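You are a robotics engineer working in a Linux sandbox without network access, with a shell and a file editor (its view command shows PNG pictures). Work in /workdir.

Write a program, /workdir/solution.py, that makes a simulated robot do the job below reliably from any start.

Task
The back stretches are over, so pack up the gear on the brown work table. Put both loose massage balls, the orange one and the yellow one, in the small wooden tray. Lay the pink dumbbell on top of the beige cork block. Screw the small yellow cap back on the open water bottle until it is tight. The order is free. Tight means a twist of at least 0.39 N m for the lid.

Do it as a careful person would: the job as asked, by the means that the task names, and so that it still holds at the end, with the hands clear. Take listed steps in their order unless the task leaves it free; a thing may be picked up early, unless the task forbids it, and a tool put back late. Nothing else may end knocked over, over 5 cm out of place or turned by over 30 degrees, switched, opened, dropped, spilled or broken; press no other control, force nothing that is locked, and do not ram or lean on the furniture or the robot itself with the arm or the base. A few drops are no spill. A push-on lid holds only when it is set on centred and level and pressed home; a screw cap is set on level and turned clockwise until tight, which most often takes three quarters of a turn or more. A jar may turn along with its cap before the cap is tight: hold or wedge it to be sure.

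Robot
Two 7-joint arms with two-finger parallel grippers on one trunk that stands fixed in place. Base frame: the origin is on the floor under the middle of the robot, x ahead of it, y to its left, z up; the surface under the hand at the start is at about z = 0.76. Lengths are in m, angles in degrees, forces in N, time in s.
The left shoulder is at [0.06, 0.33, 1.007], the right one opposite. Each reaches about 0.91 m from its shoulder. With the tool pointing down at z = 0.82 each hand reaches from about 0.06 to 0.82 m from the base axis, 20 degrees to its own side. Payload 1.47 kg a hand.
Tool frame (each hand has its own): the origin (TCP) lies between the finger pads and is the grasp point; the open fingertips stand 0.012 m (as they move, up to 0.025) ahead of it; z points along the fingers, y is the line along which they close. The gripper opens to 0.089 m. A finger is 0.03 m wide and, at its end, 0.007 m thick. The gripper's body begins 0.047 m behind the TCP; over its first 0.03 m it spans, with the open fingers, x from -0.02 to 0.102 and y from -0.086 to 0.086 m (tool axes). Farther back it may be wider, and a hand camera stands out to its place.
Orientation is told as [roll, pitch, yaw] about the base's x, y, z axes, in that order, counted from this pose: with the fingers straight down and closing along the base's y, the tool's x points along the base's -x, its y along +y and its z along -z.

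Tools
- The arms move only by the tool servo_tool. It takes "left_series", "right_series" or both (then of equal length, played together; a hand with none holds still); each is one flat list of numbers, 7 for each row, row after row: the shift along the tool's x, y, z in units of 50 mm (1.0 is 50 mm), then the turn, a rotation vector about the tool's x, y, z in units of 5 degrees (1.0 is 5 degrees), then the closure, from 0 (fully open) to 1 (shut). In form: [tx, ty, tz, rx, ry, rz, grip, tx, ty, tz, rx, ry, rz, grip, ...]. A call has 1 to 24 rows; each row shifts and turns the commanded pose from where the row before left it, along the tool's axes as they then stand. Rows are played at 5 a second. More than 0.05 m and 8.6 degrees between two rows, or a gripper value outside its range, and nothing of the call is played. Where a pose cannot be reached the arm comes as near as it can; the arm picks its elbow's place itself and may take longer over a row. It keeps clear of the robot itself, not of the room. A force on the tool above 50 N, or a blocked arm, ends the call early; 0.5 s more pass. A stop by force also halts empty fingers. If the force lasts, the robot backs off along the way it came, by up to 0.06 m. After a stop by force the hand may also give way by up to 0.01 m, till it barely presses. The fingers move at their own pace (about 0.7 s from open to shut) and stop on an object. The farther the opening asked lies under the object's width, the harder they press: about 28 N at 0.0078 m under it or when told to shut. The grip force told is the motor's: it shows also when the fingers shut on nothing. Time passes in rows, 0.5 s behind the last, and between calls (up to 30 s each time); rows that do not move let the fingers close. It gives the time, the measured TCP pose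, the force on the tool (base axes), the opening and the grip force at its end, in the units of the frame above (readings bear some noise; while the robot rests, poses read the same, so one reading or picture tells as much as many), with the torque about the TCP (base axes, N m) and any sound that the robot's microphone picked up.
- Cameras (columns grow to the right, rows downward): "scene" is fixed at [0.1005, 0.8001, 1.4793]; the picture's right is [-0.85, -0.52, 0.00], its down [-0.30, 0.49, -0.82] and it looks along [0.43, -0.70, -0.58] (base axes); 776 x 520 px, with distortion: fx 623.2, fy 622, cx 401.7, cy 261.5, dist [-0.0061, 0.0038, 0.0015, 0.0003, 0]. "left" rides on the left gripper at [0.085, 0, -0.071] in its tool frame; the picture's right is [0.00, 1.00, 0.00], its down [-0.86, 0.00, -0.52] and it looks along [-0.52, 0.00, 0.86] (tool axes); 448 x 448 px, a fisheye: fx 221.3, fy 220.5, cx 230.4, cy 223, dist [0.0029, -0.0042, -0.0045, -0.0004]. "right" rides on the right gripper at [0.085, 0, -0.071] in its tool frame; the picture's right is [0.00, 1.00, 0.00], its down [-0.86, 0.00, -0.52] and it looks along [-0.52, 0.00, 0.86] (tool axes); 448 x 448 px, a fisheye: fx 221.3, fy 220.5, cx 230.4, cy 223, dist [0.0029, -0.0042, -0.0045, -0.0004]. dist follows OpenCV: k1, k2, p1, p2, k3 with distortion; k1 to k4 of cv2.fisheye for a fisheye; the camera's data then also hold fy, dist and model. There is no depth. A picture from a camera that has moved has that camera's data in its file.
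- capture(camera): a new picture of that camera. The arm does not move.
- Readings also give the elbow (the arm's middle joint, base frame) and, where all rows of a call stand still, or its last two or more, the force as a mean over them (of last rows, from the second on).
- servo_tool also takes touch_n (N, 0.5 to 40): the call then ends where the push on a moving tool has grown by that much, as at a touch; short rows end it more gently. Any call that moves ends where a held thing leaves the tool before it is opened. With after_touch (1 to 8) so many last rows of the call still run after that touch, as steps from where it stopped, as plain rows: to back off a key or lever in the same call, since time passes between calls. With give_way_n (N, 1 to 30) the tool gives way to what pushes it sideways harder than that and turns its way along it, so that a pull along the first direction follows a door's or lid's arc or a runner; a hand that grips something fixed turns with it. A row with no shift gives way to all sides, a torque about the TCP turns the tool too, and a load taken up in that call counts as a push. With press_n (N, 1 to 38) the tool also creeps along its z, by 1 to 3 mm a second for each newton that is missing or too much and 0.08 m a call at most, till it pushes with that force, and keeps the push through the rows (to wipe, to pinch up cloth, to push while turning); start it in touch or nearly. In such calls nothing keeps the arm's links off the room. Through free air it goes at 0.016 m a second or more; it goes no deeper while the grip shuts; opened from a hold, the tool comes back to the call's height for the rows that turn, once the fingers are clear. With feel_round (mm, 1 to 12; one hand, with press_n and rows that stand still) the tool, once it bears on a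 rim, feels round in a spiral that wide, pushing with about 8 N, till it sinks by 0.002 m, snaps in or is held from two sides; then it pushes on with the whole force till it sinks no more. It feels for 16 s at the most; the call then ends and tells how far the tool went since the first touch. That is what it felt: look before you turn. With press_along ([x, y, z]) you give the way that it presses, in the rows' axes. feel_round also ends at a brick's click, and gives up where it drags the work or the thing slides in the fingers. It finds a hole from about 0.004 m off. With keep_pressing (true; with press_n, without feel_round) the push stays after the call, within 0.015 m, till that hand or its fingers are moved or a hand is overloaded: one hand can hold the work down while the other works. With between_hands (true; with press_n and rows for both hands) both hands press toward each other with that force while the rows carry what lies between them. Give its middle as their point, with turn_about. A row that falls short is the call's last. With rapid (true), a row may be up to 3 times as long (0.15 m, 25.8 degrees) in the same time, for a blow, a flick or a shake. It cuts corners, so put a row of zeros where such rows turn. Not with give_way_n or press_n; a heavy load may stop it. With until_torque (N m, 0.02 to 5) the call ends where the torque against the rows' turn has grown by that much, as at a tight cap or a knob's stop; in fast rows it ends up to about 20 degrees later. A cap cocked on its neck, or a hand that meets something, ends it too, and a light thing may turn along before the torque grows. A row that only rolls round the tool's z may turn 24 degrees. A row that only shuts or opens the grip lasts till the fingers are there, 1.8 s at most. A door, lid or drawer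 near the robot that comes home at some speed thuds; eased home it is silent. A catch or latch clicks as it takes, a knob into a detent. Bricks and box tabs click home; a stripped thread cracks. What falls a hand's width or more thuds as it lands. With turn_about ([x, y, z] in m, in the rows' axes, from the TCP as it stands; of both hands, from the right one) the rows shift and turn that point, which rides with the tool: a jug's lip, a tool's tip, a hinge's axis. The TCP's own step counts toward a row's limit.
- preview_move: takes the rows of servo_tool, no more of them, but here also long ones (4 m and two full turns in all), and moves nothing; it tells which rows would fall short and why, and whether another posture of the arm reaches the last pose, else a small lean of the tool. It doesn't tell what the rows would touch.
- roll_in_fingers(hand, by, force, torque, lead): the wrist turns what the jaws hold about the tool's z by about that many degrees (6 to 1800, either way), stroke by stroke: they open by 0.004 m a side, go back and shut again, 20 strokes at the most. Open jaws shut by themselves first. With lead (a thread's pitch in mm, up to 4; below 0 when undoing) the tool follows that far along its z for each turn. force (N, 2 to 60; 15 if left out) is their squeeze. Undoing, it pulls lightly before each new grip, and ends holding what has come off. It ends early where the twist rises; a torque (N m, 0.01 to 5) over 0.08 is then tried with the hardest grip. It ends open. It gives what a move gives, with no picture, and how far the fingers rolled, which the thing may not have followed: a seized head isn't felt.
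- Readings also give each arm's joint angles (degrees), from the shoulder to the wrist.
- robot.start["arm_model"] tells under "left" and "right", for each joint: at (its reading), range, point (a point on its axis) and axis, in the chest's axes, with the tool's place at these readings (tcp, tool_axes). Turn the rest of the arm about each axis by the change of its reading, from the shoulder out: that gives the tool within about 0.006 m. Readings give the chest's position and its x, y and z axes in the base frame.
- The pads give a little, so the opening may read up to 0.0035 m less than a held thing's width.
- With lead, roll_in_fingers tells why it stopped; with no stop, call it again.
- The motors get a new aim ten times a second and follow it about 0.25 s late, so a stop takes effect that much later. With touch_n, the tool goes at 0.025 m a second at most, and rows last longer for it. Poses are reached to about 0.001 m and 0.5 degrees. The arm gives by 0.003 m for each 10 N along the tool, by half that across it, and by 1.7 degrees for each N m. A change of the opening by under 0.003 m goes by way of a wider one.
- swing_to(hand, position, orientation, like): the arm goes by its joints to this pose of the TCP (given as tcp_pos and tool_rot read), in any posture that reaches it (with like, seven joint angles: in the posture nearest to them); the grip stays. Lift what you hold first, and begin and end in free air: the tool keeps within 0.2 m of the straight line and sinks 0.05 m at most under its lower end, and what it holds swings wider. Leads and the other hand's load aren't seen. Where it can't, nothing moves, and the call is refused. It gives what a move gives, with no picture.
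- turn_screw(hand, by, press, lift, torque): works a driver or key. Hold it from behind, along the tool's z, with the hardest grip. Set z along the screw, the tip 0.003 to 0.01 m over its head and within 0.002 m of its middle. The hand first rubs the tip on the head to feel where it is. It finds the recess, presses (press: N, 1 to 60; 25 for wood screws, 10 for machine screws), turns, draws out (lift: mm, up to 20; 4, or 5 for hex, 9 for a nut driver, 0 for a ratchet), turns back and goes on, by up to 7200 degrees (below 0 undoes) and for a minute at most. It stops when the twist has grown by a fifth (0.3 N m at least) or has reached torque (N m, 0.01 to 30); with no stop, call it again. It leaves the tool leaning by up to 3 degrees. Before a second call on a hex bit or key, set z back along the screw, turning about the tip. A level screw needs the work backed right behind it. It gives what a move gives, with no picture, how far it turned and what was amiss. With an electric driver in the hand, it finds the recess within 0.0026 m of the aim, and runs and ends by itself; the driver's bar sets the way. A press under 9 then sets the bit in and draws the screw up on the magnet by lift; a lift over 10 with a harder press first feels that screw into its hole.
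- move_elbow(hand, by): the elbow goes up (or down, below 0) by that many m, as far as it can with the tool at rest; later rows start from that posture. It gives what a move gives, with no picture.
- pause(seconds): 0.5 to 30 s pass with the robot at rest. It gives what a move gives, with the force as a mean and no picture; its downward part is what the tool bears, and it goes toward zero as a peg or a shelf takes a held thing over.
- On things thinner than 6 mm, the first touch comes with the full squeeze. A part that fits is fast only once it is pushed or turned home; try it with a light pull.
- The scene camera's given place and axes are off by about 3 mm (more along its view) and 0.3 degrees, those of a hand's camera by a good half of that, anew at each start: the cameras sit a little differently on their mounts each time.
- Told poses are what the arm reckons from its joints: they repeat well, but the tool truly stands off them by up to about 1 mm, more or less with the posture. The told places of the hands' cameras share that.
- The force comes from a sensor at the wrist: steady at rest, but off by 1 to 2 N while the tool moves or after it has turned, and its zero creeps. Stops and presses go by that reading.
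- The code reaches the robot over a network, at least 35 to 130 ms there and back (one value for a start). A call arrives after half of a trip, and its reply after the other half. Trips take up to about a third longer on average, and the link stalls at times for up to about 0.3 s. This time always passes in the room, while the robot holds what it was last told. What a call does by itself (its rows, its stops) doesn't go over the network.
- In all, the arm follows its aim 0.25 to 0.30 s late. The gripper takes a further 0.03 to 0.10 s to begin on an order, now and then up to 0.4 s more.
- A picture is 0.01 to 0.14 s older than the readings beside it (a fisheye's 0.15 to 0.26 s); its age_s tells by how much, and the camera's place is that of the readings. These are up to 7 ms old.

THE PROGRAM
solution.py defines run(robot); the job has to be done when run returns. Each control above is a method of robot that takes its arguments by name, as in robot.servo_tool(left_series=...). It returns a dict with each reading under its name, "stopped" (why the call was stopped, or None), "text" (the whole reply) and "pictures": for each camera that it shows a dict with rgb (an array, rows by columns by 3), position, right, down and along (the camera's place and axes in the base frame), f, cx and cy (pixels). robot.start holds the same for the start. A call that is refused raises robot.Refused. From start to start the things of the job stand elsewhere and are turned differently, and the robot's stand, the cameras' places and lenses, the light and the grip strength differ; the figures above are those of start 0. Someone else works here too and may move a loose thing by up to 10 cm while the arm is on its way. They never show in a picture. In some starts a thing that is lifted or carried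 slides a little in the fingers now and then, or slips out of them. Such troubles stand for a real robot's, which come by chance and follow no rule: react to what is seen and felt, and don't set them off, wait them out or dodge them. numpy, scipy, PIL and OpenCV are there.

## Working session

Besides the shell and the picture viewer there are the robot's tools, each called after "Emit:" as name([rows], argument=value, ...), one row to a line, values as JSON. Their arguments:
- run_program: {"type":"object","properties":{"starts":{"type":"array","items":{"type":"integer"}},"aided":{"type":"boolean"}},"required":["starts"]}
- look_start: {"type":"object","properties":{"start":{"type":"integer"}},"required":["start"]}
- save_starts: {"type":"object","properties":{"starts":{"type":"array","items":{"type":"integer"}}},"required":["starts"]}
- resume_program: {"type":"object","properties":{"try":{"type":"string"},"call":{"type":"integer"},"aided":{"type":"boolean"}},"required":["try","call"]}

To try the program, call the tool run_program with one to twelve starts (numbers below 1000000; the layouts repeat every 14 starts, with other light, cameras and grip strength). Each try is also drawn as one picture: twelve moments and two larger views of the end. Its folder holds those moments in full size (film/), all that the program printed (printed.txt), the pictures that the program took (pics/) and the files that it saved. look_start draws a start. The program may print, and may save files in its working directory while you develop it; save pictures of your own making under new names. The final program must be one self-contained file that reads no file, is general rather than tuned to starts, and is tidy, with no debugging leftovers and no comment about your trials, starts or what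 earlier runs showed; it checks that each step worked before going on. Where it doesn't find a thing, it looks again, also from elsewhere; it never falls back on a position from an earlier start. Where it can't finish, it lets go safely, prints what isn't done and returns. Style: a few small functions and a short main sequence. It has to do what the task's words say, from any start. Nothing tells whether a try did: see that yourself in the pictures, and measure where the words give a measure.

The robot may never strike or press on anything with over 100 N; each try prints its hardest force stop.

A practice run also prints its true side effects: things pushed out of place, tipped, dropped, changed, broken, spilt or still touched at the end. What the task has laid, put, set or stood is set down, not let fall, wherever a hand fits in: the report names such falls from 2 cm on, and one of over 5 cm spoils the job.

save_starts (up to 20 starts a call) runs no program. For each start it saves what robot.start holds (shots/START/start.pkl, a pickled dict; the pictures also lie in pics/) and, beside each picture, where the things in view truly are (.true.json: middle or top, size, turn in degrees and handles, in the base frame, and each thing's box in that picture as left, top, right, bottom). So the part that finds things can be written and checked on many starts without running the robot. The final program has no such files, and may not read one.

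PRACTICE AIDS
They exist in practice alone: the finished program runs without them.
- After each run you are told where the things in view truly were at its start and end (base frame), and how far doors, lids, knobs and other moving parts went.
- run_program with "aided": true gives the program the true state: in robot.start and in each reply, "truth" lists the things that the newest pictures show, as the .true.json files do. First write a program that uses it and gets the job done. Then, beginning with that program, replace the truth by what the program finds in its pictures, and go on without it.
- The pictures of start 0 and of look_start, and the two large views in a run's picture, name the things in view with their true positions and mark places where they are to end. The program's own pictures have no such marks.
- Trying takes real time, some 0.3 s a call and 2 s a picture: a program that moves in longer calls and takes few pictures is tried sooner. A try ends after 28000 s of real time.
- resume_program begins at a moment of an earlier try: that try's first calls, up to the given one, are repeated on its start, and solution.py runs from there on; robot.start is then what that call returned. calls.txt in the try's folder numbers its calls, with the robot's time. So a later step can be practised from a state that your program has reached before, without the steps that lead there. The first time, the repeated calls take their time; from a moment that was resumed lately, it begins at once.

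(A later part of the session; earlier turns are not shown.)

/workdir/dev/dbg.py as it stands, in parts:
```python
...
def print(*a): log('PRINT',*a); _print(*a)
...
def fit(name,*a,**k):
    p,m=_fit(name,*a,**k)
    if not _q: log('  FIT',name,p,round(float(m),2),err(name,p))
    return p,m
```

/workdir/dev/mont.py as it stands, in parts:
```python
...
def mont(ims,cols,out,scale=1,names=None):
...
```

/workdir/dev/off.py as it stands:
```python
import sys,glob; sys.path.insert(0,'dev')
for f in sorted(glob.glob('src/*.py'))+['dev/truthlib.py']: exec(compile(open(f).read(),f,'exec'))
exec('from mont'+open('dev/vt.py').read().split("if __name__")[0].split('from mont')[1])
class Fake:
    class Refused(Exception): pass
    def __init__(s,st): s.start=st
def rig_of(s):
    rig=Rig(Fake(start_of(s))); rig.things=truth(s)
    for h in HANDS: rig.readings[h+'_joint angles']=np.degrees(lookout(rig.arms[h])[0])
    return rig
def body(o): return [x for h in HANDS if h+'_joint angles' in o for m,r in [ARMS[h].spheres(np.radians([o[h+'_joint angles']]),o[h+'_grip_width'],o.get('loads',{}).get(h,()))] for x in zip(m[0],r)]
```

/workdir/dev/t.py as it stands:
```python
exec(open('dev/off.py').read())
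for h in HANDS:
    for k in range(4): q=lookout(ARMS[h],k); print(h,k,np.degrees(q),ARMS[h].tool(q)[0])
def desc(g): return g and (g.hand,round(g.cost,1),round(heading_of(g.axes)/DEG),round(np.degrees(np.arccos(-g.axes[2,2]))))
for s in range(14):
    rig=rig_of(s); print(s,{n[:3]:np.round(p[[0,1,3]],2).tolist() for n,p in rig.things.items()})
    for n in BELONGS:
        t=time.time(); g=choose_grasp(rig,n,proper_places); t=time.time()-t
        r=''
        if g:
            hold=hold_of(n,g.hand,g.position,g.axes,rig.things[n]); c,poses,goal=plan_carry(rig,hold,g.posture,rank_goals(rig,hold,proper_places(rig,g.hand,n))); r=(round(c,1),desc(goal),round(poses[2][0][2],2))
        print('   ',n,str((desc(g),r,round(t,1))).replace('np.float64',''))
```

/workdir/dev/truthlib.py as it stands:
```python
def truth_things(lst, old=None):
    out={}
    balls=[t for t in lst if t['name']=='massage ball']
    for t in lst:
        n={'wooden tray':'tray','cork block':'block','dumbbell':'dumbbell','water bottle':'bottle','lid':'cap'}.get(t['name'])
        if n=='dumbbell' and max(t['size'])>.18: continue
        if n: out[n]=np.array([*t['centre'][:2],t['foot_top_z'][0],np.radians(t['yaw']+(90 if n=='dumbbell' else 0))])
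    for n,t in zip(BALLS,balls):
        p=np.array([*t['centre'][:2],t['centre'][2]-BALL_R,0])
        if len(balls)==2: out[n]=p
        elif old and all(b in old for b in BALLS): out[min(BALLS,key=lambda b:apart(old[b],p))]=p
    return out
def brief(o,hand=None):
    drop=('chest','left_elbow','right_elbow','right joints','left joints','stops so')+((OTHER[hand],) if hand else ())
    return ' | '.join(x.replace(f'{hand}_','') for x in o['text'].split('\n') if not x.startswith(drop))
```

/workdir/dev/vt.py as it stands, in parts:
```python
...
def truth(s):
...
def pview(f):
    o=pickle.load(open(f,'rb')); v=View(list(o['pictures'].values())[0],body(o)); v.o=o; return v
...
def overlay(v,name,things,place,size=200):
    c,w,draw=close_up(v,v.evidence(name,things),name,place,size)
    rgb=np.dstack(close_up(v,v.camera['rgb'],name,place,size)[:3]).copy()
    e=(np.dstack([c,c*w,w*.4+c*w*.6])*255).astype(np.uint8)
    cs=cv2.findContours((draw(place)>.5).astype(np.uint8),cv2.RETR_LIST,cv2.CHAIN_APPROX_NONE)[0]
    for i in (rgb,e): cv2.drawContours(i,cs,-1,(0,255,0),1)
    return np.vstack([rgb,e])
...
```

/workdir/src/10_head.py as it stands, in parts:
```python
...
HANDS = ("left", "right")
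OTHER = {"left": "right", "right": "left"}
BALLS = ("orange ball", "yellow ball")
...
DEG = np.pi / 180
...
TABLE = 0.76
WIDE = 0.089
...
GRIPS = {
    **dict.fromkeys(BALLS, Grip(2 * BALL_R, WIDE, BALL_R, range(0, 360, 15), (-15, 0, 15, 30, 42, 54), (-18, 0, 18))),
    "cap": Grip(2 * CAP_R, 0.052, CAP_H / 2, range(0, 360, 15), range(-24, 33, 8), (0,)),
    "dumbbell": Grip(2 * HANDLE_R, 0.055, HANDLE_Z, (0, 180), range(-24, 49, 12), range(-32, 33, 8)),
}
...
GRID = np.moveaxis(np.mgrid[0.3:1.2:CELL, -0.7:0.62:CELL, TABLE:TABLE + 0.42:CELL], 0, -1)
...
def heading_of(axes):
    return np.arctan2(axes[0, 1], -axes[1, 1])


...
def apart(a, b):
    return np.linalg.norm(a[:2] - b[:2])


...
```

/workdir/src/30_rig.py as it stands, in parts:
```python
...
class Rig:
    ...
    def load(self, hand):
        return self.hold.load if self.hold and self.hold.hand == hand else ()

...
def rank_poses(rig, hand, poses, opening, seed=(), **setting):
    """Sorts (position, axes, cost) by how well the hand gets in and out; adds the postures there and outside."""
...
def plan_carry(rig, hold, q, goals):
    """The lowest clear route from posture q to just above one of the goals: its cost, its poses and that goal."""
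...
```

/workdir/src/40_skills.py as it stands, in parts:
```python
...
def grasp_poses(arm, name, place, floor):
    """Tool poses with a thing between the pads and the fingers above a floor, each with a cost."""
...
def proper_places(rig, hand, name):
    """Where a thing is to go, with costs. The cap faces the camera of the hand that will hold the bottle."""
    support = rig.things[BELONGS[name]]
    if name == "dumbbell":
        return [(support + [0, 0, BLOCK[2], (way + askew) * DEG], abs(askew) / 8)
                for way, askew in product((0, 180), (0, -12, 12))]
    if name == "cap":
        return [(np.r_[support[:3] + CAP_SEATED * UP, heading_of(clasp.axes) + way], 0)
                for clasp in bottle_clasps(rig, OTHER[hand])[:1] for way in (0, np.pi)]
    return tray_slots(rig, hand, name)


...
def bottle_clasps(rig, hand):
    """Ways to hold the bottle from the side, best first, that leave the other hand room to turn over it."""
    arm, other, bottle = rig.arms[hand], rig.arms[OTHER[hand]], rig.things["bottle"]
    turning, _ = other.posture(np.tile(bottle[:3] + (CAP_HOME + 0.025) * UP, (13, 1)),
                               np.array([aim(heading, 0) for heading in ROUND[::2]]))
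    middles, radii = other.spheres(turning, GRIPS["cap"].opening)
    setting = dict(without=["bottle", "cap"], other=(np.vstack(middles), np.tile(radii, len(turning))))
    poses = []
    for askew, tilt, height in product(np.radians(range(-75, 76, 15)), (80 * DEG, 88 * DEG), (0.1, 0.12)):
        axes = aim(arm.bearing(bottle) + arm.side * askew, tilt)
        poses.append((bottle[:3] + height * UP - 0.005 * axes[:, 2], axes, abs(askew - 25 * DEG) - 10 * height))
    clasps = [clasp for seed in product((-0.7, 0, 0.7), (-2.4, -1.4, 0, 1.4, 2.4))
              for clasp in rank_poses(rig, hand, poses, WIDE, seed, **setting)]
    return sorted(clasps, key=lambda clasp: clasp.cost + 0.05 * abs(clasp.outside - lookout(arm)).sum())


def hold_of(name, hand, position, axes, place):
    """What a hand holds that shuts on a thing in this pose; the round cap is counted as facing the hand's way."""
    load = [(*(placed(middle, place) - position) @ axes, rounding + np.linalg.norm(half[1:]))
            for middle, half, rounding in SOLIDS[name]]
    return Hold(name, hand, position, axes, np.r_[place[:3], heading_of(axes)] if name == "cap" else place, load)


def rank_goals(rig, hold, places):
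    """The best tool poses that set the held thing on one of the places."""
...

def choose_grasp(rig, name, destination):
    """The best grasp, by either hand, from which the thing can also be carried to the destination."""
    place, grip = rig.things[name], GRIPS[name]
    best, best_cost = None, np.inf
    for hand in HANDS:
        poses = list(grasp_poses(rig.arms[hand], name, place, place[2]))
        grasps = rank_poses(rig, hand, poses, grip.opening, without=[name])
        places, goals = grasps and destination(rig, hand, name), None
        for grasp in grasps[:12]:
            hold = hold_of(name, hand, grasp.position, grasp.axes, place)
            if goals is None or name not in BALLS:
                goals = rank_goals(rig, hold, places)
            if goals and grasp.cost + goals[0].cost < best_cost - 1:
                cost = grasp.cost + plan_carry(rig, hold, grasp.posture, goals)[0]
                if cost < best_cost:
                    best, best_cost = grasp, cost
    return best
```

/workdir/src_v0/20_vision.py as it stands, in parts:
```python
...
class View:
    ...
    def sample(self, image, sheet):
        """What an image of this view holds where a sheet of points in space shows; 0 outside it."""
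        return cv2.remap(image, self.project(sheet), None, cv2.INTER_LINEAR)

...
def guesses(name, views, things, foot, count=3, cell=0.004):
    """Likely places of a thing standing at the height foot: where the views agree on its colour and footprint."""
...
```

```bash
cd /workdir; python3 - <<'E'
p='src/40_skills.py'; s=open(p).read()
a=s.index('def choose_grasp')
s=s[:a]+'''def choose_grasp(rig, name, destination):
    """The best grasp, by either hand, from which the thing can also be carried to the destination; or None."""
    place, options = rig.things[name], []
    for hand in HANDS:
        poses = list(grasp_poses(rig.arms[hand], name, place, place[2]))
        places, goals = destination(rig, hand, name), None
        for grasp in rank_poses(rig, hand, poses, GRIPS[name].opening, without=[name])[:12]:
            hold = hold_of(name, hand, grasp.position, grasp.axes, place)
            if goals is None or name not in BALLS:
                goals = rank_goals(rig, hold, places)
            if goals:
                options.append((grasp.cost + goals[0].cost, grasp, hold, goals))
    best, best_cost = None, np.inf
    for least_cost, grasp, hold, goals in sorted(options, key=lambda option: option[0]):
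        if least_cost < best_cost - 0.5:
            cost = grasp.cost + plan_carry(rig, hold, grasp.posture, goals)[0]
            if cost < best_cost:
                best, best_cost = grasp, cost
    return best
'''
s=s.replace("heading_of(clasp.axes) + way], 0)","heading_of(clasp.axes) + way], clasp.cost)")
s=s.replace("abs(askew - 25 * DEG) - 10 * height","abs(askew - 25 * DEG)").replace("(0.1, 0.12)):","(0.12, 0.1)):")
s=s.replace("for clasp in rank_poses(rig, hand, poses, WIDE, seed, **setting)]","for clasp in rank_poses(rig, hand, poses, WIDE, seed, **setting)]")
open(p,'w').write(s)
E
sed -i 's/np.arccos(-g.axes\[2,2\])/np.arccos(min(1,-g.axes[2,2]))/' dev/t.py
cat >> dev/t.py <<'E'
        if n=='cap' and g: c=bottle_clasps(rig,OTHER[g.hand])[0]; print('        clasp',desc(c),c.position[2],np.degrees(c.posture).round())
E
python3 dev/t.py | sed 's/np.float64//g; s/[()]//g' | grep -v '^[0-9] '
```

```text
left 0 [[-17.95 -38.27  -0.29 127.07  13.15  68.97 -32.  ]] [[0.42 0.4  1.16]]
left 1 [[ 11.86   2.24   0.04  99.75 -12.14  39.16  18.62]] [[0.68 0.22 1.16]]
left 2 [[ 37.77  -8.53   0.03 104.14  -4.02  61.81  10.34]] [[0.48 0.02 1.15]]
left 3 [[-16.03   7.23  -0.04  93.42  12.41  46.71 -21.96]] [[0.68 0.48 1.14]]
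right 0 [[-17.88 -38.28  -0.29 127.07  13.11  68.96 -31.91]] [[ 0.42 -0.4   1.16]]
right 1 [[ 11.9    2.28   0.04  99.68 -12.18  39.19  18.68]] [[ 0.68 -0.22  1.16]]
right 2 [[ 37.81  -8.46   0.03 104.05  -4.05  61.82  10.39]] [[ 0.48 -0.02  1.15]]
right 3 [[-15.99   7.23  -0.04  93.41  12.37  46.71 -21.9 ]] [[ 0.68 -0.48  1.14]]
    orange ball 'right', 0.0, 30, 0, 6.3, 'right', 4.6, 1, 56, 0.99, 1.7
    yellow ball 'right', 0.6, 0, 30, 4.9, 'right', 4.6, 1, 56, 0.87, 0.4
    cap 'left', 0.9, -45, 0, 0.4, 'left', 0.1, -110, 0, 1.04, 5.7
        clasp 'right', 0.1, 70, 88 0.8601744974835125 [[  64.   44.  -40.  122.  146.   86. -146.]]
    dumbbell 'left', 0.0, -45, 0, 0.0, 'left', 0.0, -85, 0, 0.91, 0.4
    orange ball 'right', 0.0, 15, 0, 1.3, 'right', 1.3, 15, 30, 0.86, 0.8
    yellow ball 'right', 0.0, 0, 0, 1.3, 'right', 1.3, 15, 30, 0.86, 0.7
    cap 'right', 0.9, 0, 0, 0.8, 'right', 0.6, -82, 0, 1.04, 4.0
        clasp 'left', 0.6, -82, 88 0.8801744974835125 [[  74.   28.  -40.  140.  138.   87. -155.]]
    dumbbell 'left', 0.2, -4, 12, 0.0, 'left', 0.0, -45, 12, 0.91, 0.3
    orange ball 'right', 0.3, 15, 15, 1.3, 'right', 1.3, 9, 30, 0.86, 1.1
    yellow ball 'right', 0.0, 30, 0, 1.3, 'right', 1.3, 9, 30, 0.86, 1.2
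    cap 'right', 0.9, 15, 0, 0.7, 'right', 0.5, -83, 0, 1.04, 6.4
        clasp 'left', 0.5, -83, 88 0.8601744974835125 [[  76.   34.  -40.  138.  140.   91. -155.]]
    dumbbell 'left', 0.0, -19, 0, 0.0, 'left', 0.0, -29, 0, 0.91, 0.8
    orange ball 'right', 0.0, 30, 0, 1.3, 'right', 1.3, 13, 30, 0.86, 1.1
    yellow ball 'right', 0.0, 0, 0, 1.3, 'right', 1.3, 13, 30, 0.86, 0.7
    cap 'left', 1.2, -45, 8, 0.4, 'left', 0.1, -113, 8, 1.04, 4.9
        clasp 'right', 0.1, 67, 88 0.8601744974835125 [[  59.   47.  -38.  115.  147.   83. -144.]]
    dumbbell 'left', 0.6, -45, 24, 0.1, 'left', 0.0, 88, 24, 0.91, 0.3
    orange ball 'right', 0.0, 30, 0, 1.4, 'right', 1.3, 7, 30, 0.86, 1.0
    yellow ball 'right', 0.3, 0, 15, 1.4, 'right', 1.3, 7, 30, 0.86, 0.8
    cap 'left', 1.2, -45, 8, 1.0, 'left', 0.7, -72, 8, 1.04, 6.4
        clasp 'right', 0.7, 108, 88 0.8801744974835125 [[ 124.  -78. -106.  137.   26.   32. -125.]]
    dumbbell 'left', 0.2, -93, 0, 0.0, 'left', 0.0, -142, 0, 0.91, 0.4
    orange ball 'right', 0.0, 45, 0, 1.3, 'right', 1.3, 13, 30, 0.86, 0.8
    yellow ball 'right', 0.0, 30, 0, 1.3, 'right', 1.3, 13, 30, 0.86, 0.8
    cap 'left', 0.9, -45, 0, 1.1, 'left', 0.8, -75, 0, 1.04, 6.2
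        clasp 'right', 0.8, 105, 88 0.8601744974835125 [[ -21.   41.   40.  125.   75.   67. -155.]]
    dumbbell 'left', 0.0, 22, 0, 0.0, 'left', 0.0, -39, 0, 0.91, 0.5
    orange ball 'right', 0.0, 45, 0, 0.9, 'right', 0.9, 28, 15, 0.86, 0.9
    yellow ball 'right', 0.0, -15, 0, 0.9, 'right', 0.9, 28, 15, 0.86, 0.7
    cap 'right', 1.2, 15, 8, 0.4, 'right', 0.1, 90, 8, 1.04, 3.7
        clasp 'left', 0.1, -90, 88 0.8601744974835125 [[  81.   47.  -38.  113.  147.   82. -144.]]
    dumbbell 'left', 0.5, -36, 24, 0.0, 'left', 0.0, -52, 24, 0.91, 0.4
    orange ball 'right', 0.0, 30, 0, 0.9, 'right', 0.9, 24, 15, 0.86, 1.1
    yellow ball 'right', 0.3, 0, 15, 0.9, 'right', 0.9, 24, 15, 0.86, 0.8
    cap 'left', 1.2, -45, 8, 0.6, 'left', 0.4, -94, 8, 1.04, 6.2
        clasp 'right', 0.4, 86, 88 0.8601744974835125 [[  53.   45.  -36.  116.  127.   95. -146.]]
    dumbbell 'left', 0.1, -66, 0, 0.0, 'left', 0.0, -50, 0, 0.91, 0.3
    orange ball 'right', 0.0, 15, 0, 0.5, 'right', 0.5, 35, 0, 0.86, 1.0
    yellow ball 'right', 0.5, 15, 30, 0.5, 'right', 0.5, 35, 0, 0.86, 0.6
    cap 'left', 1.2, -45, 8, 1.1, 'left', 0.9, -60, 8, 1.04, 4.3
        clasp 'right', 0.9, 120, 88 0.8601744974835125 [[ -21.   48.   40.  115.   57.   74. -145.]]
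    dumbbell 'left', 0.5, 32, 14, 0.2, 'left', 0.0, 7, 14, 0.91, 0.4
    orange ball 'right', 0.0, 45, 0, 1.6, 'right', 1.6, 14, 42, 0.86, 0.8
    yellow ball 'right', 0.3, 30, 15, 1.6, 'right', 1.6, 14, 42, 0.86, 0.7
    cap 'right', 1.7, -15, 24, 1.3, 'right', 0.7, -111, 24, 1.04, 4.7
        clasp 'left', 0.7, -111, 88 0.8801744974835125 [[  -2.   52.   39.  101.   74.   62. -143.]]
    dumbbell 'left', 0.2, -105, 0, 0.0, 'left', 0.0, -84, 0, 0.91, 0.5
10 {'tra': [0.63, -0.04, -1.73], 'dum': [0.79, 0.26, -0.23], 'blo': [0.46, 0.15, -0.21], 'bot': [0.64, -0.25, 1.55], 'cap': [0.52, -0.22, -1.57], 'ora': [0.44, -0.23, 0.0], 'yel': [0.84, -0.29, 0.0]}
    orange ball 'right', 0.0, 15, 0, 0.5, 'right', 0.5, 36, 0, 0.86, 0.9
    yellow ball 'right', 0.6, 45, 30, 0.5, 'right', 0.5, 51, 0, 0.86, 0.6
    cap 'right', 0.9, 30, 0, 0.7, 'right', 0.4, 90, 0, 1.04, 3.5
        clasp 'left', 0.4, -90, 88 0.8801744974835125 [[  32.   68.    1.   57.  107.   62. -129.]]
    dumbbell 'left', 0.2, -13, 12, 0.0, 'left', 0.0, -12, 12, 0.91, 0.3
11 {'tra': [0.9, -0.05, 2.81], 'dum': [0.68, -0.07, -0.65], 'blo': [0.52, 0.1, 2.95], 'bot': [0.59, -0.34, 0.8], 'cap': [0.52, -0.22, -1.57], 'ora': [0.52, -0.08, 0.0], 'yel': [0.5, -0.29, 0.0]}
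    orange ball None, '', 0.5
    yellow ball None, '', 0.5
    cap 'right', 1.0, 60, 0, 0.6, 'right', 0.3, 98, 0, 1.04, 3.2
        clasp 'left', 0.3, -82, 88 0.8801744974835125 [[  44.   68.   -0.   56.  124.   47. -137.]]
    dumbbell 'right', 0.1, -37, 0, 0.3, 'right', 0.0, -11, 0, 0.91, 0.5
12 {'tra': [0.76, -0.11, -1.41], 'dum': [0.74, 0.31, 0.63], 'blo': [0.48, 0.29, -0.28], 'bot': [0.46, -0.14, 3.07], 'ora': [0.6, -0.15, 0.0], 'yel': [0.82, -0.24, 0.0], 'cap': [0.52, -0.22, -1.57]}
    orange ball 'right', 0.0, 15, 0, 0.9, 'right', 0.9, 24, 15, 0.86, 0.7
    yellow ball 'right', 0.5, -60, 18, 1.0, 'right', 0.9, 24, 15, 0.86, 0.5
    cap 'right', 1.2, 0, 8, 0.5, 'right', 0.3, -79, 8, 1.04, 4.8
        clasp 'left', 0.3, -79, 88 0.8601744974835125 [[  73.   40.  -40.  128.  144.   88. -149.]]
    dumbbell 'left', 0.0, 36, 0, 0.4, 'left', 0.0, -16, 0, 0.91, 0.3
13 {'tra': [0.69, -0.18, -1.94], 'dum': [0.75, 0.24, 4.35], 'blo': [0.5, 0.32, -1.8], 'bot': [0.48, -0.21, -1.88], 'ora': [0.43, 0.01, 0.0], 'yel': [0.79, -0.33, 0.0], 'cap': [0.57, -0.17, 0.0]}
    orange ball 'right', 0.0, 45, 0, 0.5, 'right', 0.5, 9, 0, 0.86, 0.9
    yellow ball 'right', 0.3, 0, 15, 0.5, 'right', 0.5, 9, 0, 0.86, 0.6
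    cap 'right', 1.4, 30, 8, 0.7, 'right', 0.4, 83, 8, 1.04, 4.5
        clasp 'left', 0.4, -97, 88 0.8601744974835125 [[  35.   46.   -0.  100.  113.   73. -149.]]
    dumbbell 'left', 0.3, 69, 0, 0.1, 'left', 0.0, 77, 0, 0.91, 0.4
```

Emit:
run_program(starts=[0,5,8,10,17,25,36], aided=true)

```text
start 0: the program ran to its end; ended at 18 s after 14 calls; force stops 0; side effects: none; picture: runs/011_start0/film.png
truly, at the start (base frame, m): massage ball middle [0.437, 0.127, 0.791], turned 27.0 degrees; wooden tray middle [0.89, -0.028, 0.774], turned -89.0 degrees; massage ball middle [0.869, -0.224, 0.791], turned 93.0 degrees; dumbbell middle [0.701, 0.261, 0.785], turned 45.0 degrees; cork block middle [0.508, 0.328, 0.798], turned 95.0 degrees; water bottle middle [0.55, 0.086, 0.866], turned -107.0 degrees; lid middle [0.52, -0.17, 0.766], turned -90.0 degrees; timer dial middle [0.453, -0.378, 0.843], turned to 0.0 degrees (shut 0.0, open 240.0); timer start button middle [0.383, -0.378, 0.83], slid to -0.0 (shut 0.0, open 0.002); hold timer middle [0.42, -0.38, 0.795], turned -180.0 degrees
truly, at the end (base frame, m): massage ball middle [0.437, 0.127, 0.791], turned 27.0 degrees; wooden tray middle [0.89, -0.028, 0.774], turned -89.0 degrees; massage ball middle [0.869, -0.224, 0.791], turned 93.0 degrees; dumbbell middle [0.701, 0.261, 0.785], turned 45.0 degrees; cork block middle [0.508, 0.328, 0.798], turned 95.0 degrees; water bottle middle [0.55, 0.086, 0.866], turned -107.0 degrees; timer dial middle [0.453, -0.378, 0.843], turned to 0.0 degrees (shut 0.0, open 240.0); timer start button middle [0.383, -0.378, 0.83], slid to -0.0 (shut 0.0, open 0.002); hold timer middle [0.42, -0.38, 0.795], turned -180.0 degrees;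 massager power button middle [0.48, -0.53, 0.821], slid to -0.0 (shut 0.0, open 0.002); right massage head middle [0.413, -0.575, 0.832], turned to 0.0 degrees (shut 0.0, open 360.0); left massage head middle [0.541, -0.575, 0.832], turned to -0.0 degrees (shut 0.0, open 360.0); back massager middle [0.48, -0.57, 0.79], turned 180.0 degrees
truly, parts that move: timer dial turns from 0 (shut) to 240 (open) degrees: 0 at the start, 0 to 0 on the way, 0 at the end; timer start button slides from 0 (shut) to 2 (open) mm: -0 at the start, -0 to -0 on the way, -0 at the end; massager power button slides from 0 (shut) to 2 (open) mm: -0 at the start, -0 to -0 on the way, -0 at the end; right massage head turns from 0 (shut) to 360 (open) degrees: 0 at the start, 0 to 0 on the way, 0 at the end; left massage head turns from 0 (shut) to 360 (open) degrees: -0 at the start, -0 to -0 on the way, -0 at the end
17.8 []

start 5: the program ran to its end; ended at 19 s after 14 calls; force stops 0; side effects: none; picture: runs/011_start5/film.png
truly, at the start (base frame, m): massage ball middle [0.488, 0.158, 0.791], turned 62.0 degrees; wooden tray middle [0.824, -0.152, 0.774], turned -77.0 degrees; massage ball middle [0.629, -0.074, 0.791], turned -1.0 degrees; dumbbell middle [0.684, 0.179, 0.785], turned -68.0 degrees; cork block middle [0.564, 0.388, 0.798], turned -39.0 degrees; water bottle middle [0.416, 0.026, 0.866], turned 170.0 degrees; timer dial middle [0.453, -0.378, 0.843], turned to 0.0 degrees (shut 0.0, open 240.0); lid middle [0.52, -0.17, 0.766], turned -90.0 degrees; timer start button middle [0.383, -0.378, 0.83], slid to -0.0 (shut 0.0, open 0.002); hold timer middle [0.42, -0.38, 0.795], turned 180.0 degrees
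truly, at the end (base frame, m): massage ball middle [0.488, 0.158, 0.791], turned 62.0 degrees; wooden tray middle [0.824, -0.152, 0.774], turned -77.0 degrees; massage ball middle [0.629, -0.074, 0.791], turned -1.0 degrees; dumbbell middle [0.684, 0.179, 0.785], turned -68.0 degrees; cork block middle [0.564, 0.388, 0.798], turned -39.0 degrees; water bottle middle [0.416, 0.026, 0.866], turned 170.0 degrees; timer dial middle [0.453, -0.378, 0.843], turned to 0.0 degrees (shut 0.0, open 240.0); timer start button middle [0.383, -0.378, 0.83], slid to -0.0 (shut 0.0, open 0.002); hold timer middle [0.42, -0.38, 0.795], turned 180.0 degrees; massager power button middle [0.48, -0.53, 0.821], slid to -0.0 (shut 0.0, open 0.002); right massage head middle [0.413, -0.575, 0.832], turned to 0.0 degrees (shut 0.0, open 360.0); left massage head middle [0.541, -0.575, 0.832], turned to -0.0 degrees (shut 0.0, open 360.0); back massager middle [0.48, -0.57, 0.79], turned 180.0 degrees
truly, parts that move: timer dial turns from 0 (shut) to 240 (open) degrees: 0 at the start, 0 to 0 on the way, 0 at the end; timer start button slides from 0 (shut) to 2 (open) mm: -0 at the start, -0 to -0 on the way, -0 at the end; massager power button slides from 0 (shut) to 2 (open) mm: -0 at the start, -0 to -0 on the way, -0 at the end; right massage head turns from 0 (shut) to 360 (open) degrees: 0 at the start, 0 to 0 on the way, 0 at the end; left massage head turns from 0 (shut) to 360 (open) degrees: -0 at the start, -0 to -0 on the way, -0 at the end
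18.6 []

start 8: the program ran to its end; ended at 17 s after 14 calls; force stops 0; side effects: none; picture: runs/011_start8/film.png
truly, at the start (base frame, m): massage ball middle [0.424, -0.197, 0.791], turned -10.0 degrees; wooden tray middle [0.619, -0.009, 0.774], turned -115.0 degrees; massage ball middle [0.858, -0.173, 0.791], turned 114.0 degrees; dumbbell middle [0.816, 0.272, 0.785], turned 122.0 degrees; cork block middle [0.552, 0.303, 0.798], turned -173.0 degrees; water bottle middle [0.403, 0.017, 0.866], turned -39.0 degrees; lid middle [0.52, -0.22, 0.766], turned -90.0 degrees; timer dial middle [0.453, -0.428, 0.843], turned to 0.0 degrees (shut 0.0, open 240.0); timer start button middle [0.383, -0.428, 0.83], slid to -0.0 (shut 0.0, open 0.002)
truly, at the end (base frame, m): massage ball middle [0.424, -0.197, 0.791], turned -10.0 degrees; wooden tray middle [0.619, -0.009, 0.774], turned -115.0 degrees; massage ball middle [0.858, -0.173, 0.791], turned 114.0 degrees; dumbbell middle [0.816, 0.272, 0.785], turned 122.0 degrees; cork block middle [0.552, 0.303, 0.798], turned -173.0 degrees; water bottle middle [0.403, 0.017, 0.866], turned -39.0 degrees; timer dial middle [0.453, -0.428, 0.843], turned to 0.0 degrees (shut 0.0, open 240.0); timer start button middle [0.383, -0.428, 0.83], slid to -0.0 (shut 0.0, open 0.002); hold timer middle [0.42, -0.43, 0.795], turned 180.0 degrees; massager power button middle [0.48, -0.58, 0.821], slid to -0.0 (shut 0.0, open 0.002); right massage head middle [0.413, -0.625, 0.832], turned to 0.0 degrees (shut 0.0, open 360.0); left massage head middle [0.541, -0.625, 0.832], turned to -0.0 degrees (shut 0.0, open 360.0); back massager middle [0.48, -0.62, 0.79], turned 180.0 degrees;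 lid middle [0.52, -0.22, 0.766], turned -90.0 degrees
truly, parts that move: timer dial turns from 0 (shut) to 240 (open) degrees: 0 at the start, 0 to 0 on the way, 0 at the end; timer start button slides from 0 (shut) to 2 (open) mm: -0 at the start, -0 to -0 on the way, -0 at the end; left massage head turns from 0 (shut) to 360 (open) degrees: -0 at the start, -0 to -0 on the way, -0 at the end; massager power button slides from 0 (shut) to 2 (open) mm: -0 at the start, -0 to -0 on the way, -0 at the end; right massage head turns from 0 (shut) to 360 (open) degrees: 0 at the start, 0 to 0 on the way, 0 at the end
17.3 []

start 10: the program ran to its end; ended at 18 s after 14 calls; force stops 0; side effects: none; picture: runs/011_start10/film.png
truly, at the start (base frame, m): massage ball middle [0.443, -0.231, 0.791], turned 159.0 degrees; wooden tray middle [0.629, -0.044, 0.774], turned -99.0 degrees; massage ball middle [0.835, -0.288, 0.791], turned 42.0 degrees; dumbbell middle [0.788, 0.261, 0.785], turned -103.0 degrees; cork block middle [0.456, 0.152, 0.798], turned -12.0 degrees; water bottle middle [0.637, -0.253, 0.866], turned 89.0 degrees; timer dial middle [0.453, -0.428, 0.843], turned to 0.0 degrees (shut 0.0, open 240.0); timer start button middle [0.383, -0.428, 0.83], slid to -0.0 (shut 0.0, open 0.002); hold timer middle [0.42, -0.43, 0.795], turned 180.0 degrees; lid middle [0.52, -0.22, 0.766], turned -90.0 degrees
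truly, at the end (base frame, m): massage ball middle [0.443, -0.231, 0.791], turned 159.0 degrees; wooden tray middle [0.629, -0.044, 0.774], turned -99.0 degrees; massage ball middle [0.835, -0.288, 0.791], turned 42.0 degrees; dumbbell middle [0.788, 0.261, 0.785], turned -103.0 degrees; cork block middle [0.456, 0.152, 0.798], turned -12.0 degrees; water bottle middle [0.637, -0.253, 0.866], turned 89.0 degrees; timer dial middle [0.453, -0.428, 0.843], turned to 0.0 degrees (shut 0.0, open 240.0); timer start button middle [0.383, -0.428, 0.83], slid to -0.0 (shut 0.0, open 0.002); hold timer middle [0.42, -0.43, 0.795], turned 180.0 degrees; massager power button middle [0.48, -0.58, 0.821], slid to -0.0 (shut 0.0, open 0.002); right massage head middle [0.413, -0.625, 0.832], turned to 0.0 degrees (shut 0.0, open 360.0); left massage head middle [0.541, -0.625, 0.832], turned to -0.0 degrees (shut 0.0, open 360.0); back massager middle [0.48, -0.62, 0.79], turned 180.0 degrees; lid middle [0.52, -0.22, 0.766], turned -90.0 degrees
truly, parts that move: timer dial turns from 0 (shut) to 240 (open) degrees: 0 at the start, 0 to 0 on the way, 0 at the end; timer start button slides from 0 (shut) to 2 (open) mm: -0 at the start, -0 to -0 on the way, -0 at the end; massager power button slides from 0 (shut) to 2 (open) mm: -0 at the start, -0 to -0 on the way, -0 at the end; right massage head turns from 0 (shut) to 360 (open) degrees: 0 at the start, 0 to 0 on the way, 0 at the end; left massage head turns from 0 (shut) to 360 (open) degrees: -0 at the start, -0 to -0 on the way, -0 at the end
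17.8 []

start 17: the program ran to its end; ended at 17 s after 14 calls; force stops 0; side effects: none; picture: runs/011_start17/film.png
truly, at the start (base frame, m): massage ball middle [0.405, -0.167, 0.791], turned -176.0 degrees; wooden tray middle [0.774, -0.109, 0.774], turned -137.0 degrees; massage ball middle [0.655, -0.373, 0.791], turned 29.0 degrees; dumbbell middle [0.832, 0.232, 0.785], turned -135.0 degrees; cork block middle [0.418, 0.217, 0.798], turned 88.0 degrees; water bottle middle [0.601, 0.072, 0.866], turned -97.0 degrees; timer start button middle [0.383, -0.428, 0.83], slid to -0.0 (shut 0.0, open 0.002); timer dial middle [0.453, -0.428, 0.843], turned to 0.0 degrees (shut 0.0, open 240.0)
truly, at the end (base frame, m): massage ball middle [0.405, -0.167, 0.791], turned -176.0 degrees; wooden tray middle [0.774, -0.109, 0.774], turned -137.0 degrees; massage ball middle [0.655, -0.373, 0.791], turned 29.0 degrees; dumbbell middle [0.832, 0.232, 0.785], turned -135.0 degrees; cork block middle [0.418, 0.217, 0.798], turned 88.0 degrees; water bottle middle [0.601, 0.072, 0.866], turned -97.0 degrees; timer dial middle [0.453, -0.428, 0.843], turned to 0.0 degrees (shut 0.0, open 240.0); timer start button middle [0.383, -0.428, 0.83], slid to -0.0 (shut 0.0, open 0.002); hold timer middle [0.42, -0.43, 0.795], turned 180.0 degrees; massager power button middle [0.48, -0.58, 0.821], slid to -0.0 (shut 0.0, open 0.002); right massage head middle [0.413, -0.625, 0.832], turned to 0.0 degrees (shut 0.0, open 360.0); left massage head middle [0.541, -0.625, 0.832], turned to -0.0 degrees (shut 0.0, open 360.0); back massager middle [0.48, -0.62, 0.79], turned 180.0 degrees; lid middle [0.52, -0.22, 0.766], turned -90.0 degrees
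truly, parts that move: timer start button slides from 0 (shut) to 2 (open) mm: -0 at the start, -0 to -0 on the way, -0 at the end; timer dial turns from 0 (shut) to 240 (open) degrees: 0 at the start, 0 to 0 on the way, 0 at the end; massager power button slides from 0 (shut) to 2 (open) mm: -0 at the start, -0 to -0 on the way, -0 at the end; right massage head turns from 0 (shut) to 360 (open) degrees: 0 at the start, 0 to 0 on the way, 0 at the end; left massage head turns from 0 (shut) to 360 (open) degrees: -0 at the start, -0 to -0 on the way, -0 at the end
17.0 []

start 25: the program ran to its end; ended at 19 s after 14 calls; force stops 0; side effects: none; picture: runs/011_start25/film.png
truly, at the start (base frame, m): massage ball middle [0.517, -0.077, 0.791], turned -166.0 degrees; wooden tray middle [0.898, -0.049, 0.774], turned 161.0 degrees; massage ball middle [0.495, -0.291, 0.791], turned -96.0 degrees; dumbbell middle [0.684, -0.073, 0.785], turned -127.0 degrees; cork block middle [0.523, 0.098, 0.798], turned 169.0 degrees; water bottle middle [0.591, -0.341, 0.866], turned 46.0 degrees; timer dial middle [0.453, -0.428, 0.843], turned to 0.0 degrees (shut 0.0, open 240.0); timer start button middle [0.383, -0.428, 0.83], slid to -0.0 (shut 0.0, open 0.002); hold timer middle [0.42, -0.43, 0.795], turned 180.0 degrees; lid middle [0.52, -0.22, 0.766], turned -90.0 degrees; massager power button middle [0.48, -0.58, 0.821], slid to -0.0 (shut 0.0, open 0.002)
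truly, at the end (base frame, m): massage ball middle [0.517, -0.077, 0.791], turned -166.0 degrees; wooden tray middle [0.898, -0.049, 0.774], turned 161.0 degrees; massage ball middle [0.495, -0.291, 0.791], turned -96.0 degrees; dumbbell middle [0.684, -0.073, 0.785], turned -127.0 degrees; cork block middle [0.523, 0.098, 0.798], turned 169.0 degrees; water bottle middle [0.591, -0.341, 0.866], turned 46.0 degrees; timer dial middle [0.453, -0.428, 0.843], turned to 0.0 degrees (shut 0.0, open 240.0); timer start button middle [0.383, -0.428, 0.83], slid to -0.0 (shut 0.0, open 0.002); hold timer middle [0.42, -0.43, 0.795], turned 180.0 degrees; massager power button middle [0.48, -0.58, 0.821], slid to -0.0 (shut 0.0, open 0.002); right massage head middle [0.413, -0.625, 0.832], turned to 0.0 degrees (shut 0.0, open 360.0); left massage head middle [0.541, -0.625, 0.832], turned to -0.0 degrees (shut 0.0, open 360.0); back massager middle [0.48, -0.62, 0.79], turned 180.0 degrees; lid middle [0.52, -0.22, 0.766], turned -90.0 degrees
truly, parts that move: timer dial turns from 0 (shut) to 240 (open) degrees: 0 at the start, 0 to 0 on the way, 0 at the end; timer start button slides from 0 (shut) to 2 (open) mm: -0 at the start, -0 to -0 on the way, -0 at the end; massager power button slides from 0 (shut) to 2 (open) mm: -0 at the start, -0 to -0 on the way, -0 at the end; right massage head turns from 0 (shut) to 360 (open) degrees: 0 at the start, 0 to 0 on the way, 0 at the end; left massage head turns from 0 (shut) to 360 (open) degrees: -0 at the start, -0 to -0 on the way, -0 at the end
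18.6 []

start 36: the program ran to its end; ended at 19 s after 14 calls; force stops 0; side effects: none; picture: runs/011_start36/film.png
truly, at the start (base frame, m): massage ball middle [0.424, -0.197, 0.791], turned -10.0 degrees; wooden tray middle [0.619, -0.009, 0.774], turned -115.0 degrees; massage ball middle [0.858, -0.173, 0.791], turned 114.0 degrees; dumbbell middle [0.816, 0.272, 0.785], turned 122.0 degrees; cork block middle [0.552, 0.303, 0.798], turned -173.0 degrees; water bottle middle [0.403, 0.017, 0.866], turned -39.0 degrees; timer start button middle [0.383, -0.428, 0.83], slid to -0.0 (shut 0.0, open 0.002); timer dial middle [0.453, -0.428, 0.843], turned to 0.0 degrees (shut 0.0, open 240.0)
truly, at the end (base frame, m): massage ball middle [0.424, -0.197, 0.791], turned -10.0 degrees; wooden tray middle [0.619, -0.009, 0.774], turned -115.0 degrees; massage ball middle [0.858, -0.173, 0.791], turned 114.0 degrees; dumbbell middle [0.816, 0.272, 0.785], turned 122.0 degrees; cork block middle [0.552, 0.303, 0.798], turned -173.0 degrees; water bottle middle [0.403, 0.017, 0.866], turned -39.0 degrees; timer dial middle [0.453, -0.428, 0.843], turned to 0.0 degrees (shut 0.0, open 240.0); timer start button middle [0.383, -0.428, 0.83], slid to -0.0 (shut 0.0, open 0.002); hold timer middle [0.42, -0.43, 0.795], turned 180.0 degrees; massager power button middle [0.48, -0.58, 0.821], slid to -0.0 (shut 0.0, open 0.002); right massage head middle [0.413, -0.625, 0.832], turned to 0.0 degrees (shut 0.0, open 360.0); left massage head middle [0.541, -0.625, 0.832], turned to -0.0 degrees (shut 0.0, open 360.0); back massager middle [0.48, -0.62, 0.79], turned 180.0 degrees; lid middle [0.52, -0.22, 0.766], turned -90.0 degrees
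truly, parts that move: timer start button slides from 0 (shut) to 2 (open) mm: -0 at the start, -0 to -0 on the way, -0 at the end; timer dial turns from 0 (shut) to 240 (open) degrees: 0 at the start, 0 to 0 on the way, 0 at the end; left massage head turns from 0 (shut) to 360 (open) degrees: -0 at the start, -0 to -0 on the way, -0 at the end; massager power button slides from 0 (shut) to 2 (open) mm: -0 at the start, -0 to -0 on the way, -0 at the end; right massage head turns from 0 (shut) to 360 (open) degrees: 0 at the start, 0 to 0 on the way, 0 at the end
18.4 []
```

```bash
cd /workdir; for n in orange yellow dumbbell cap bottle block tray; do echo $n $(grep -h "FIND $n" runs/011_*/log.txt | sed 's/.*\] \(0\.[0-9]*\) err/\1/' | tr -s ' ' | tr '\n' '|'); done; head -4 runs/011_start0/log.txt | cut -c1-400
cat > dev/t.py <<'E'
exec(open('dev/off.py').read())
ims=[]
for s in (0,8,25):
    V=[pview(f) for f in sorted(glob.glob(f'runs/011_start{s}/p*.pkl'))]
    for v in V[:4]: ims.append((v.camera['rgb']*(0.6+0.4*v.free[...,None])).astype(np.uint8))
    c=np.load(f'runs/011_start{s}/clutter.npy'); h=(c<0).sum(2)
    ims.append(cv2.resize(cv2.applyColorMap((h*6).astype(np.uint8)[::-1,::-1],cv2.COLORMAP_TURBO)[...,::-1],None,fx=3.39,fy=3.39,interpolation=0))
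mont(ims,5,'dev/m.png',.85)
E
python3 dev/t.py
```

```text
orange 0.73 [2.1 5.1 0.5] 0.0|0.71 [1.8 1.9 0.5] 0.0|0.73 [ 1.9 -1.4 0.5] 0.0|0.79 [ 0. -0.2 0.5] 0.0|0.77 [ 1.3 -0.6 0.5] 0.0|0.82 [1.9 0.9 0.5] 0.0|0.77 [-1.1 0.8 0.5] 0.0|
yellow 0.81 [1.1 4. 0.5] 0.0|0.82 [1.6 1.9 0.5] 0.0|0.75 [1.3 1.9 0.5] 0.0|0.85 [0.1 2.3 0.5] 0.0|0.81 [0.1 1.2 0.5] 0.0|0.88 [1.9 1. 0.5] 0.0|0.82 [-1.4 2.3 0.5] 0.0|
dumbbell 0.81 [-0.9 5.8 0. ] -1.0|0.85 [2.8 1.5 0. ] 0.4|0.77 [ 4.5 -3.6 0. ] -0.3|0.81 [ 1.8 -1. 0. ] 0.2|0.79 [6.5 3.8 0. ] 0.6|0.83 [2.1 2. 0. ] 0.6|0.79 [6.7 7.4 0. ] 0.3|
cap 0.77 [2.9 4.7 0. ] -0.0|0.77 [2.3 2. 0. ] -0.0|0.67 [0.7 1. 0. ] -0.0|0.8 [-0.2 1.3 0. ] -0.0|0.77 [0.9 0.7 0. ] -0.0|0.81 [1.3 1.1 0. ] -0.0|0.76 [-1. 2. 0.] -0.0|
bottle 0.37 [1.8 4.8 0. ] -0.0|0.32 [0.8 1.2 0. ] -0.0|0.41 [0.6 1.3 0. ] -0.0|0.38 [-2. 2.1 0. ] -0.0|0.37 [ 0.7 -2.2 0. ] 0.0|0.34 [ 2.8 -1.7 0. ] 0.0|0.49 [0.1 4.8 0. ] 0.0|
block 0.89 [1.8 4.3 0. ] 0.3|0.89 [3.2 3.4 0. ] -0.2|0.83 [ 1. -0.5 0. ] 0.3|0.92 [-0.1 1.1 0. ] -0.7|0.92 [1.2 0.9 0. ] 0.4|0.86 [1. 3.5 0. ] -0.6|0.89 [-0.1 5.6 0. ] 0.0|
tray 0.89 [1.8 3.5 0. ] -0.6|0.89 [2.3 1.6 0. ] -0.4|0.84 [-1.5 -0.1 0. ] -0.9|0.9 [-1.4 0.9 0. ] -0.1|0.9 [1.1 1.2 0. ] 0.3|0.9 [1.3 2.2 0. ] -0.4|0.88 [-0.2 3.2 0. ] 0.3|
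1 swing_to left {} 0 time: 4.1 | tcp_pos: [0.6802, 0.2201, 1.1602] | tool_rot: [0.0, 40.1, -179.9] | ft_force: [-1.6, -0.9, -0.2] | wrist_torque: [0.05, -0.15, 0.12] | grip_width: 0.0887 | finger_force: 0.1 | joint angles: [22.5, 2.3, -10.8, 99.7, -11.5, 39.1, 18.4]
3 capture left
4 swing_to left {} 0 time: 7.3 | tcp_pos: [0.4194, 0.4003, 1.1603] | tool_rot: [0.0, 26.0, 168.6] | ft_force: [-1.1, -0.4, 0.2] | wrist_torque: [0.02, -0.09, 0.07] | grip_width: 0.0887 | finger_force: 0.0 | joint angles: [-18.6, -38.5, 0.0, 127.2, 13.6, 69.0, -32.4]
6 capture left
```

View /workdir/dev/m.png

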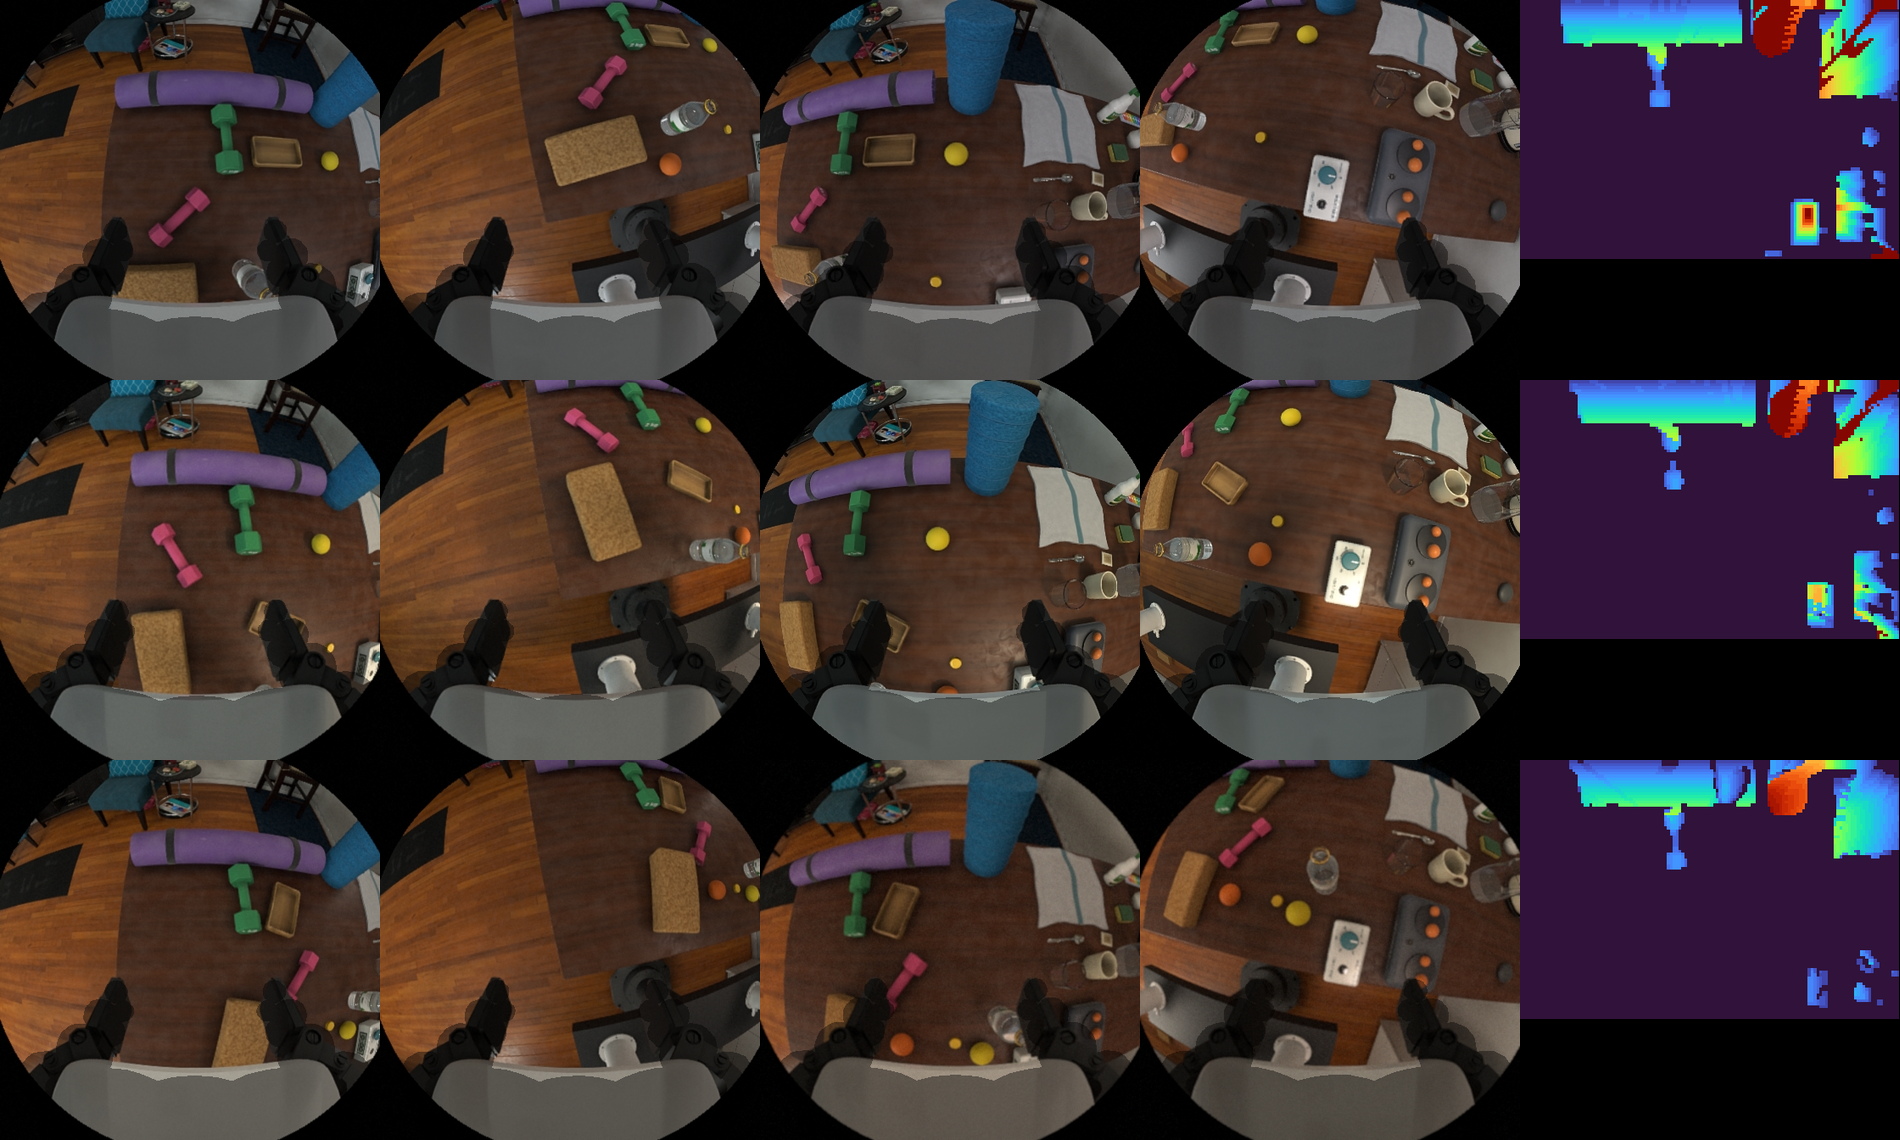

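```bash
cd /workdir; cat > dev/t.py <<'E'
exec(open('dev/off.py').read())
ims=[]
for d in sorted(glob.glob('runs/011_*')):
    s=int(d.split('start')[1]); T=truth(s)
    V=[pview(f) for f in sorted(glob.glob(f'{d}/p*.pkl'))]
    ty=T['cap'][1]-0.21
    print(s,'table sat',[round(float(np.median(v.sample(v.saturation,GRID[25:55,45:95,0]))),2) for v in V],'timer',[np.round([v.sample(i,np.array([[[.36,ty,.83]]]))[0,0] for i in (v.hue,v.saturation,v.value)],2) for v in V[3:]])
    th={n:p for n,p in T.items() if n!='bottle'}
    r=[fit('bottle',V,th,g) for g in guesses('bottle',V,th,TABLE,5)]
    print('    ',[(round(float(apart(p,T['bottle'])),3),round(float(m),2)) for p,m in r])
    if s in(10,25,0): ims+=[overlay(v,'bottle',th,r[0][0],120) for v in V]
mont(ims,15,'dev/m.png')
E
python3 dev/t.py
```

```text
0 table sat [0.43, 0.46, 0.48, 0.51, 0.4] timer [array([24.3 ,  0.03,  3.11], dtype=float32), array([39.95,  0.01,  3.01], dtype=float32)]
     [(0.005, 0.37), (0.806, 0.13), (0.752, 0.14), (0.732, 0.18), (0.318, 0.2)]
10 table sat [0.59, 0.64, 0.48, 0.48, 0.49] timer [array([36.63,  0.14,  3.29], dtype=float32), array([34.6 ,  0.18,  2.66], dtype=float32)]
     [(0.001, 0.32), (0.402, 0.22), (0.442, 0.15), (0.416, 0.11), (0.458, 0.03)]
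17 table sat [0.51, 0.52, 0.42, 0.45, 0.41] timer [array([158.5 ,   0.04,   3.32], dtype=float32), array([33.67,  0.11,  2.67], dtype=float32)]
     [(0.001, 0.41), (0.766, 0.19), (0.728, 0.2), (0.77, 0.03), (0.059, 0.06)]
25 table sat [0.53, 0.57, 0.59, 0.62, 0.58] timer [array([26.1 ,  0.2 ,  3.27], dtype=float32), array([32.91,  0.22,  2.88], dtype=float32)]
     [(0.003, 0.38), (0.336, 0.22), (0.369, 0.13), (0.387, 0.19), (0.471, 0.02)]
36 table sat [0.5, 0.48, 0.45, 0.47, 0.54] timer [array([38.37,  0.06,  2.99], dtype=float32), array([0., 0., 0.], dtype=float32)]
     [(0.002, 0.37), (0.781, 0.2), (0.77, 0.17), (0.059, 0.07), (0.114, 0.13)]
5 table sat [0.55, 0.61, 0.55, 0.56, 0.56] timer [array([32.23,  0.18,  2.91], dtype=float32), array([40.94,  0.1 ,  2.68], dtype=float32)]
     [(0.003, 0.34), (0.747, 0.16), (0.844, 0.08), (0.793, 0.14), (0.792, 0.09)]
8 table sat [0.52, 0.58, 0.5, 0.52, 0.5] timer [array([59.14,  0.03,  3.32], dtype=float32), array([0., 0., 0.], dtype=float32)]
     [(0.005, 0.49), (0.77, 0.15), (0.777, 0.19), (0.695, 0.11), (0.874, 0.05)]
```

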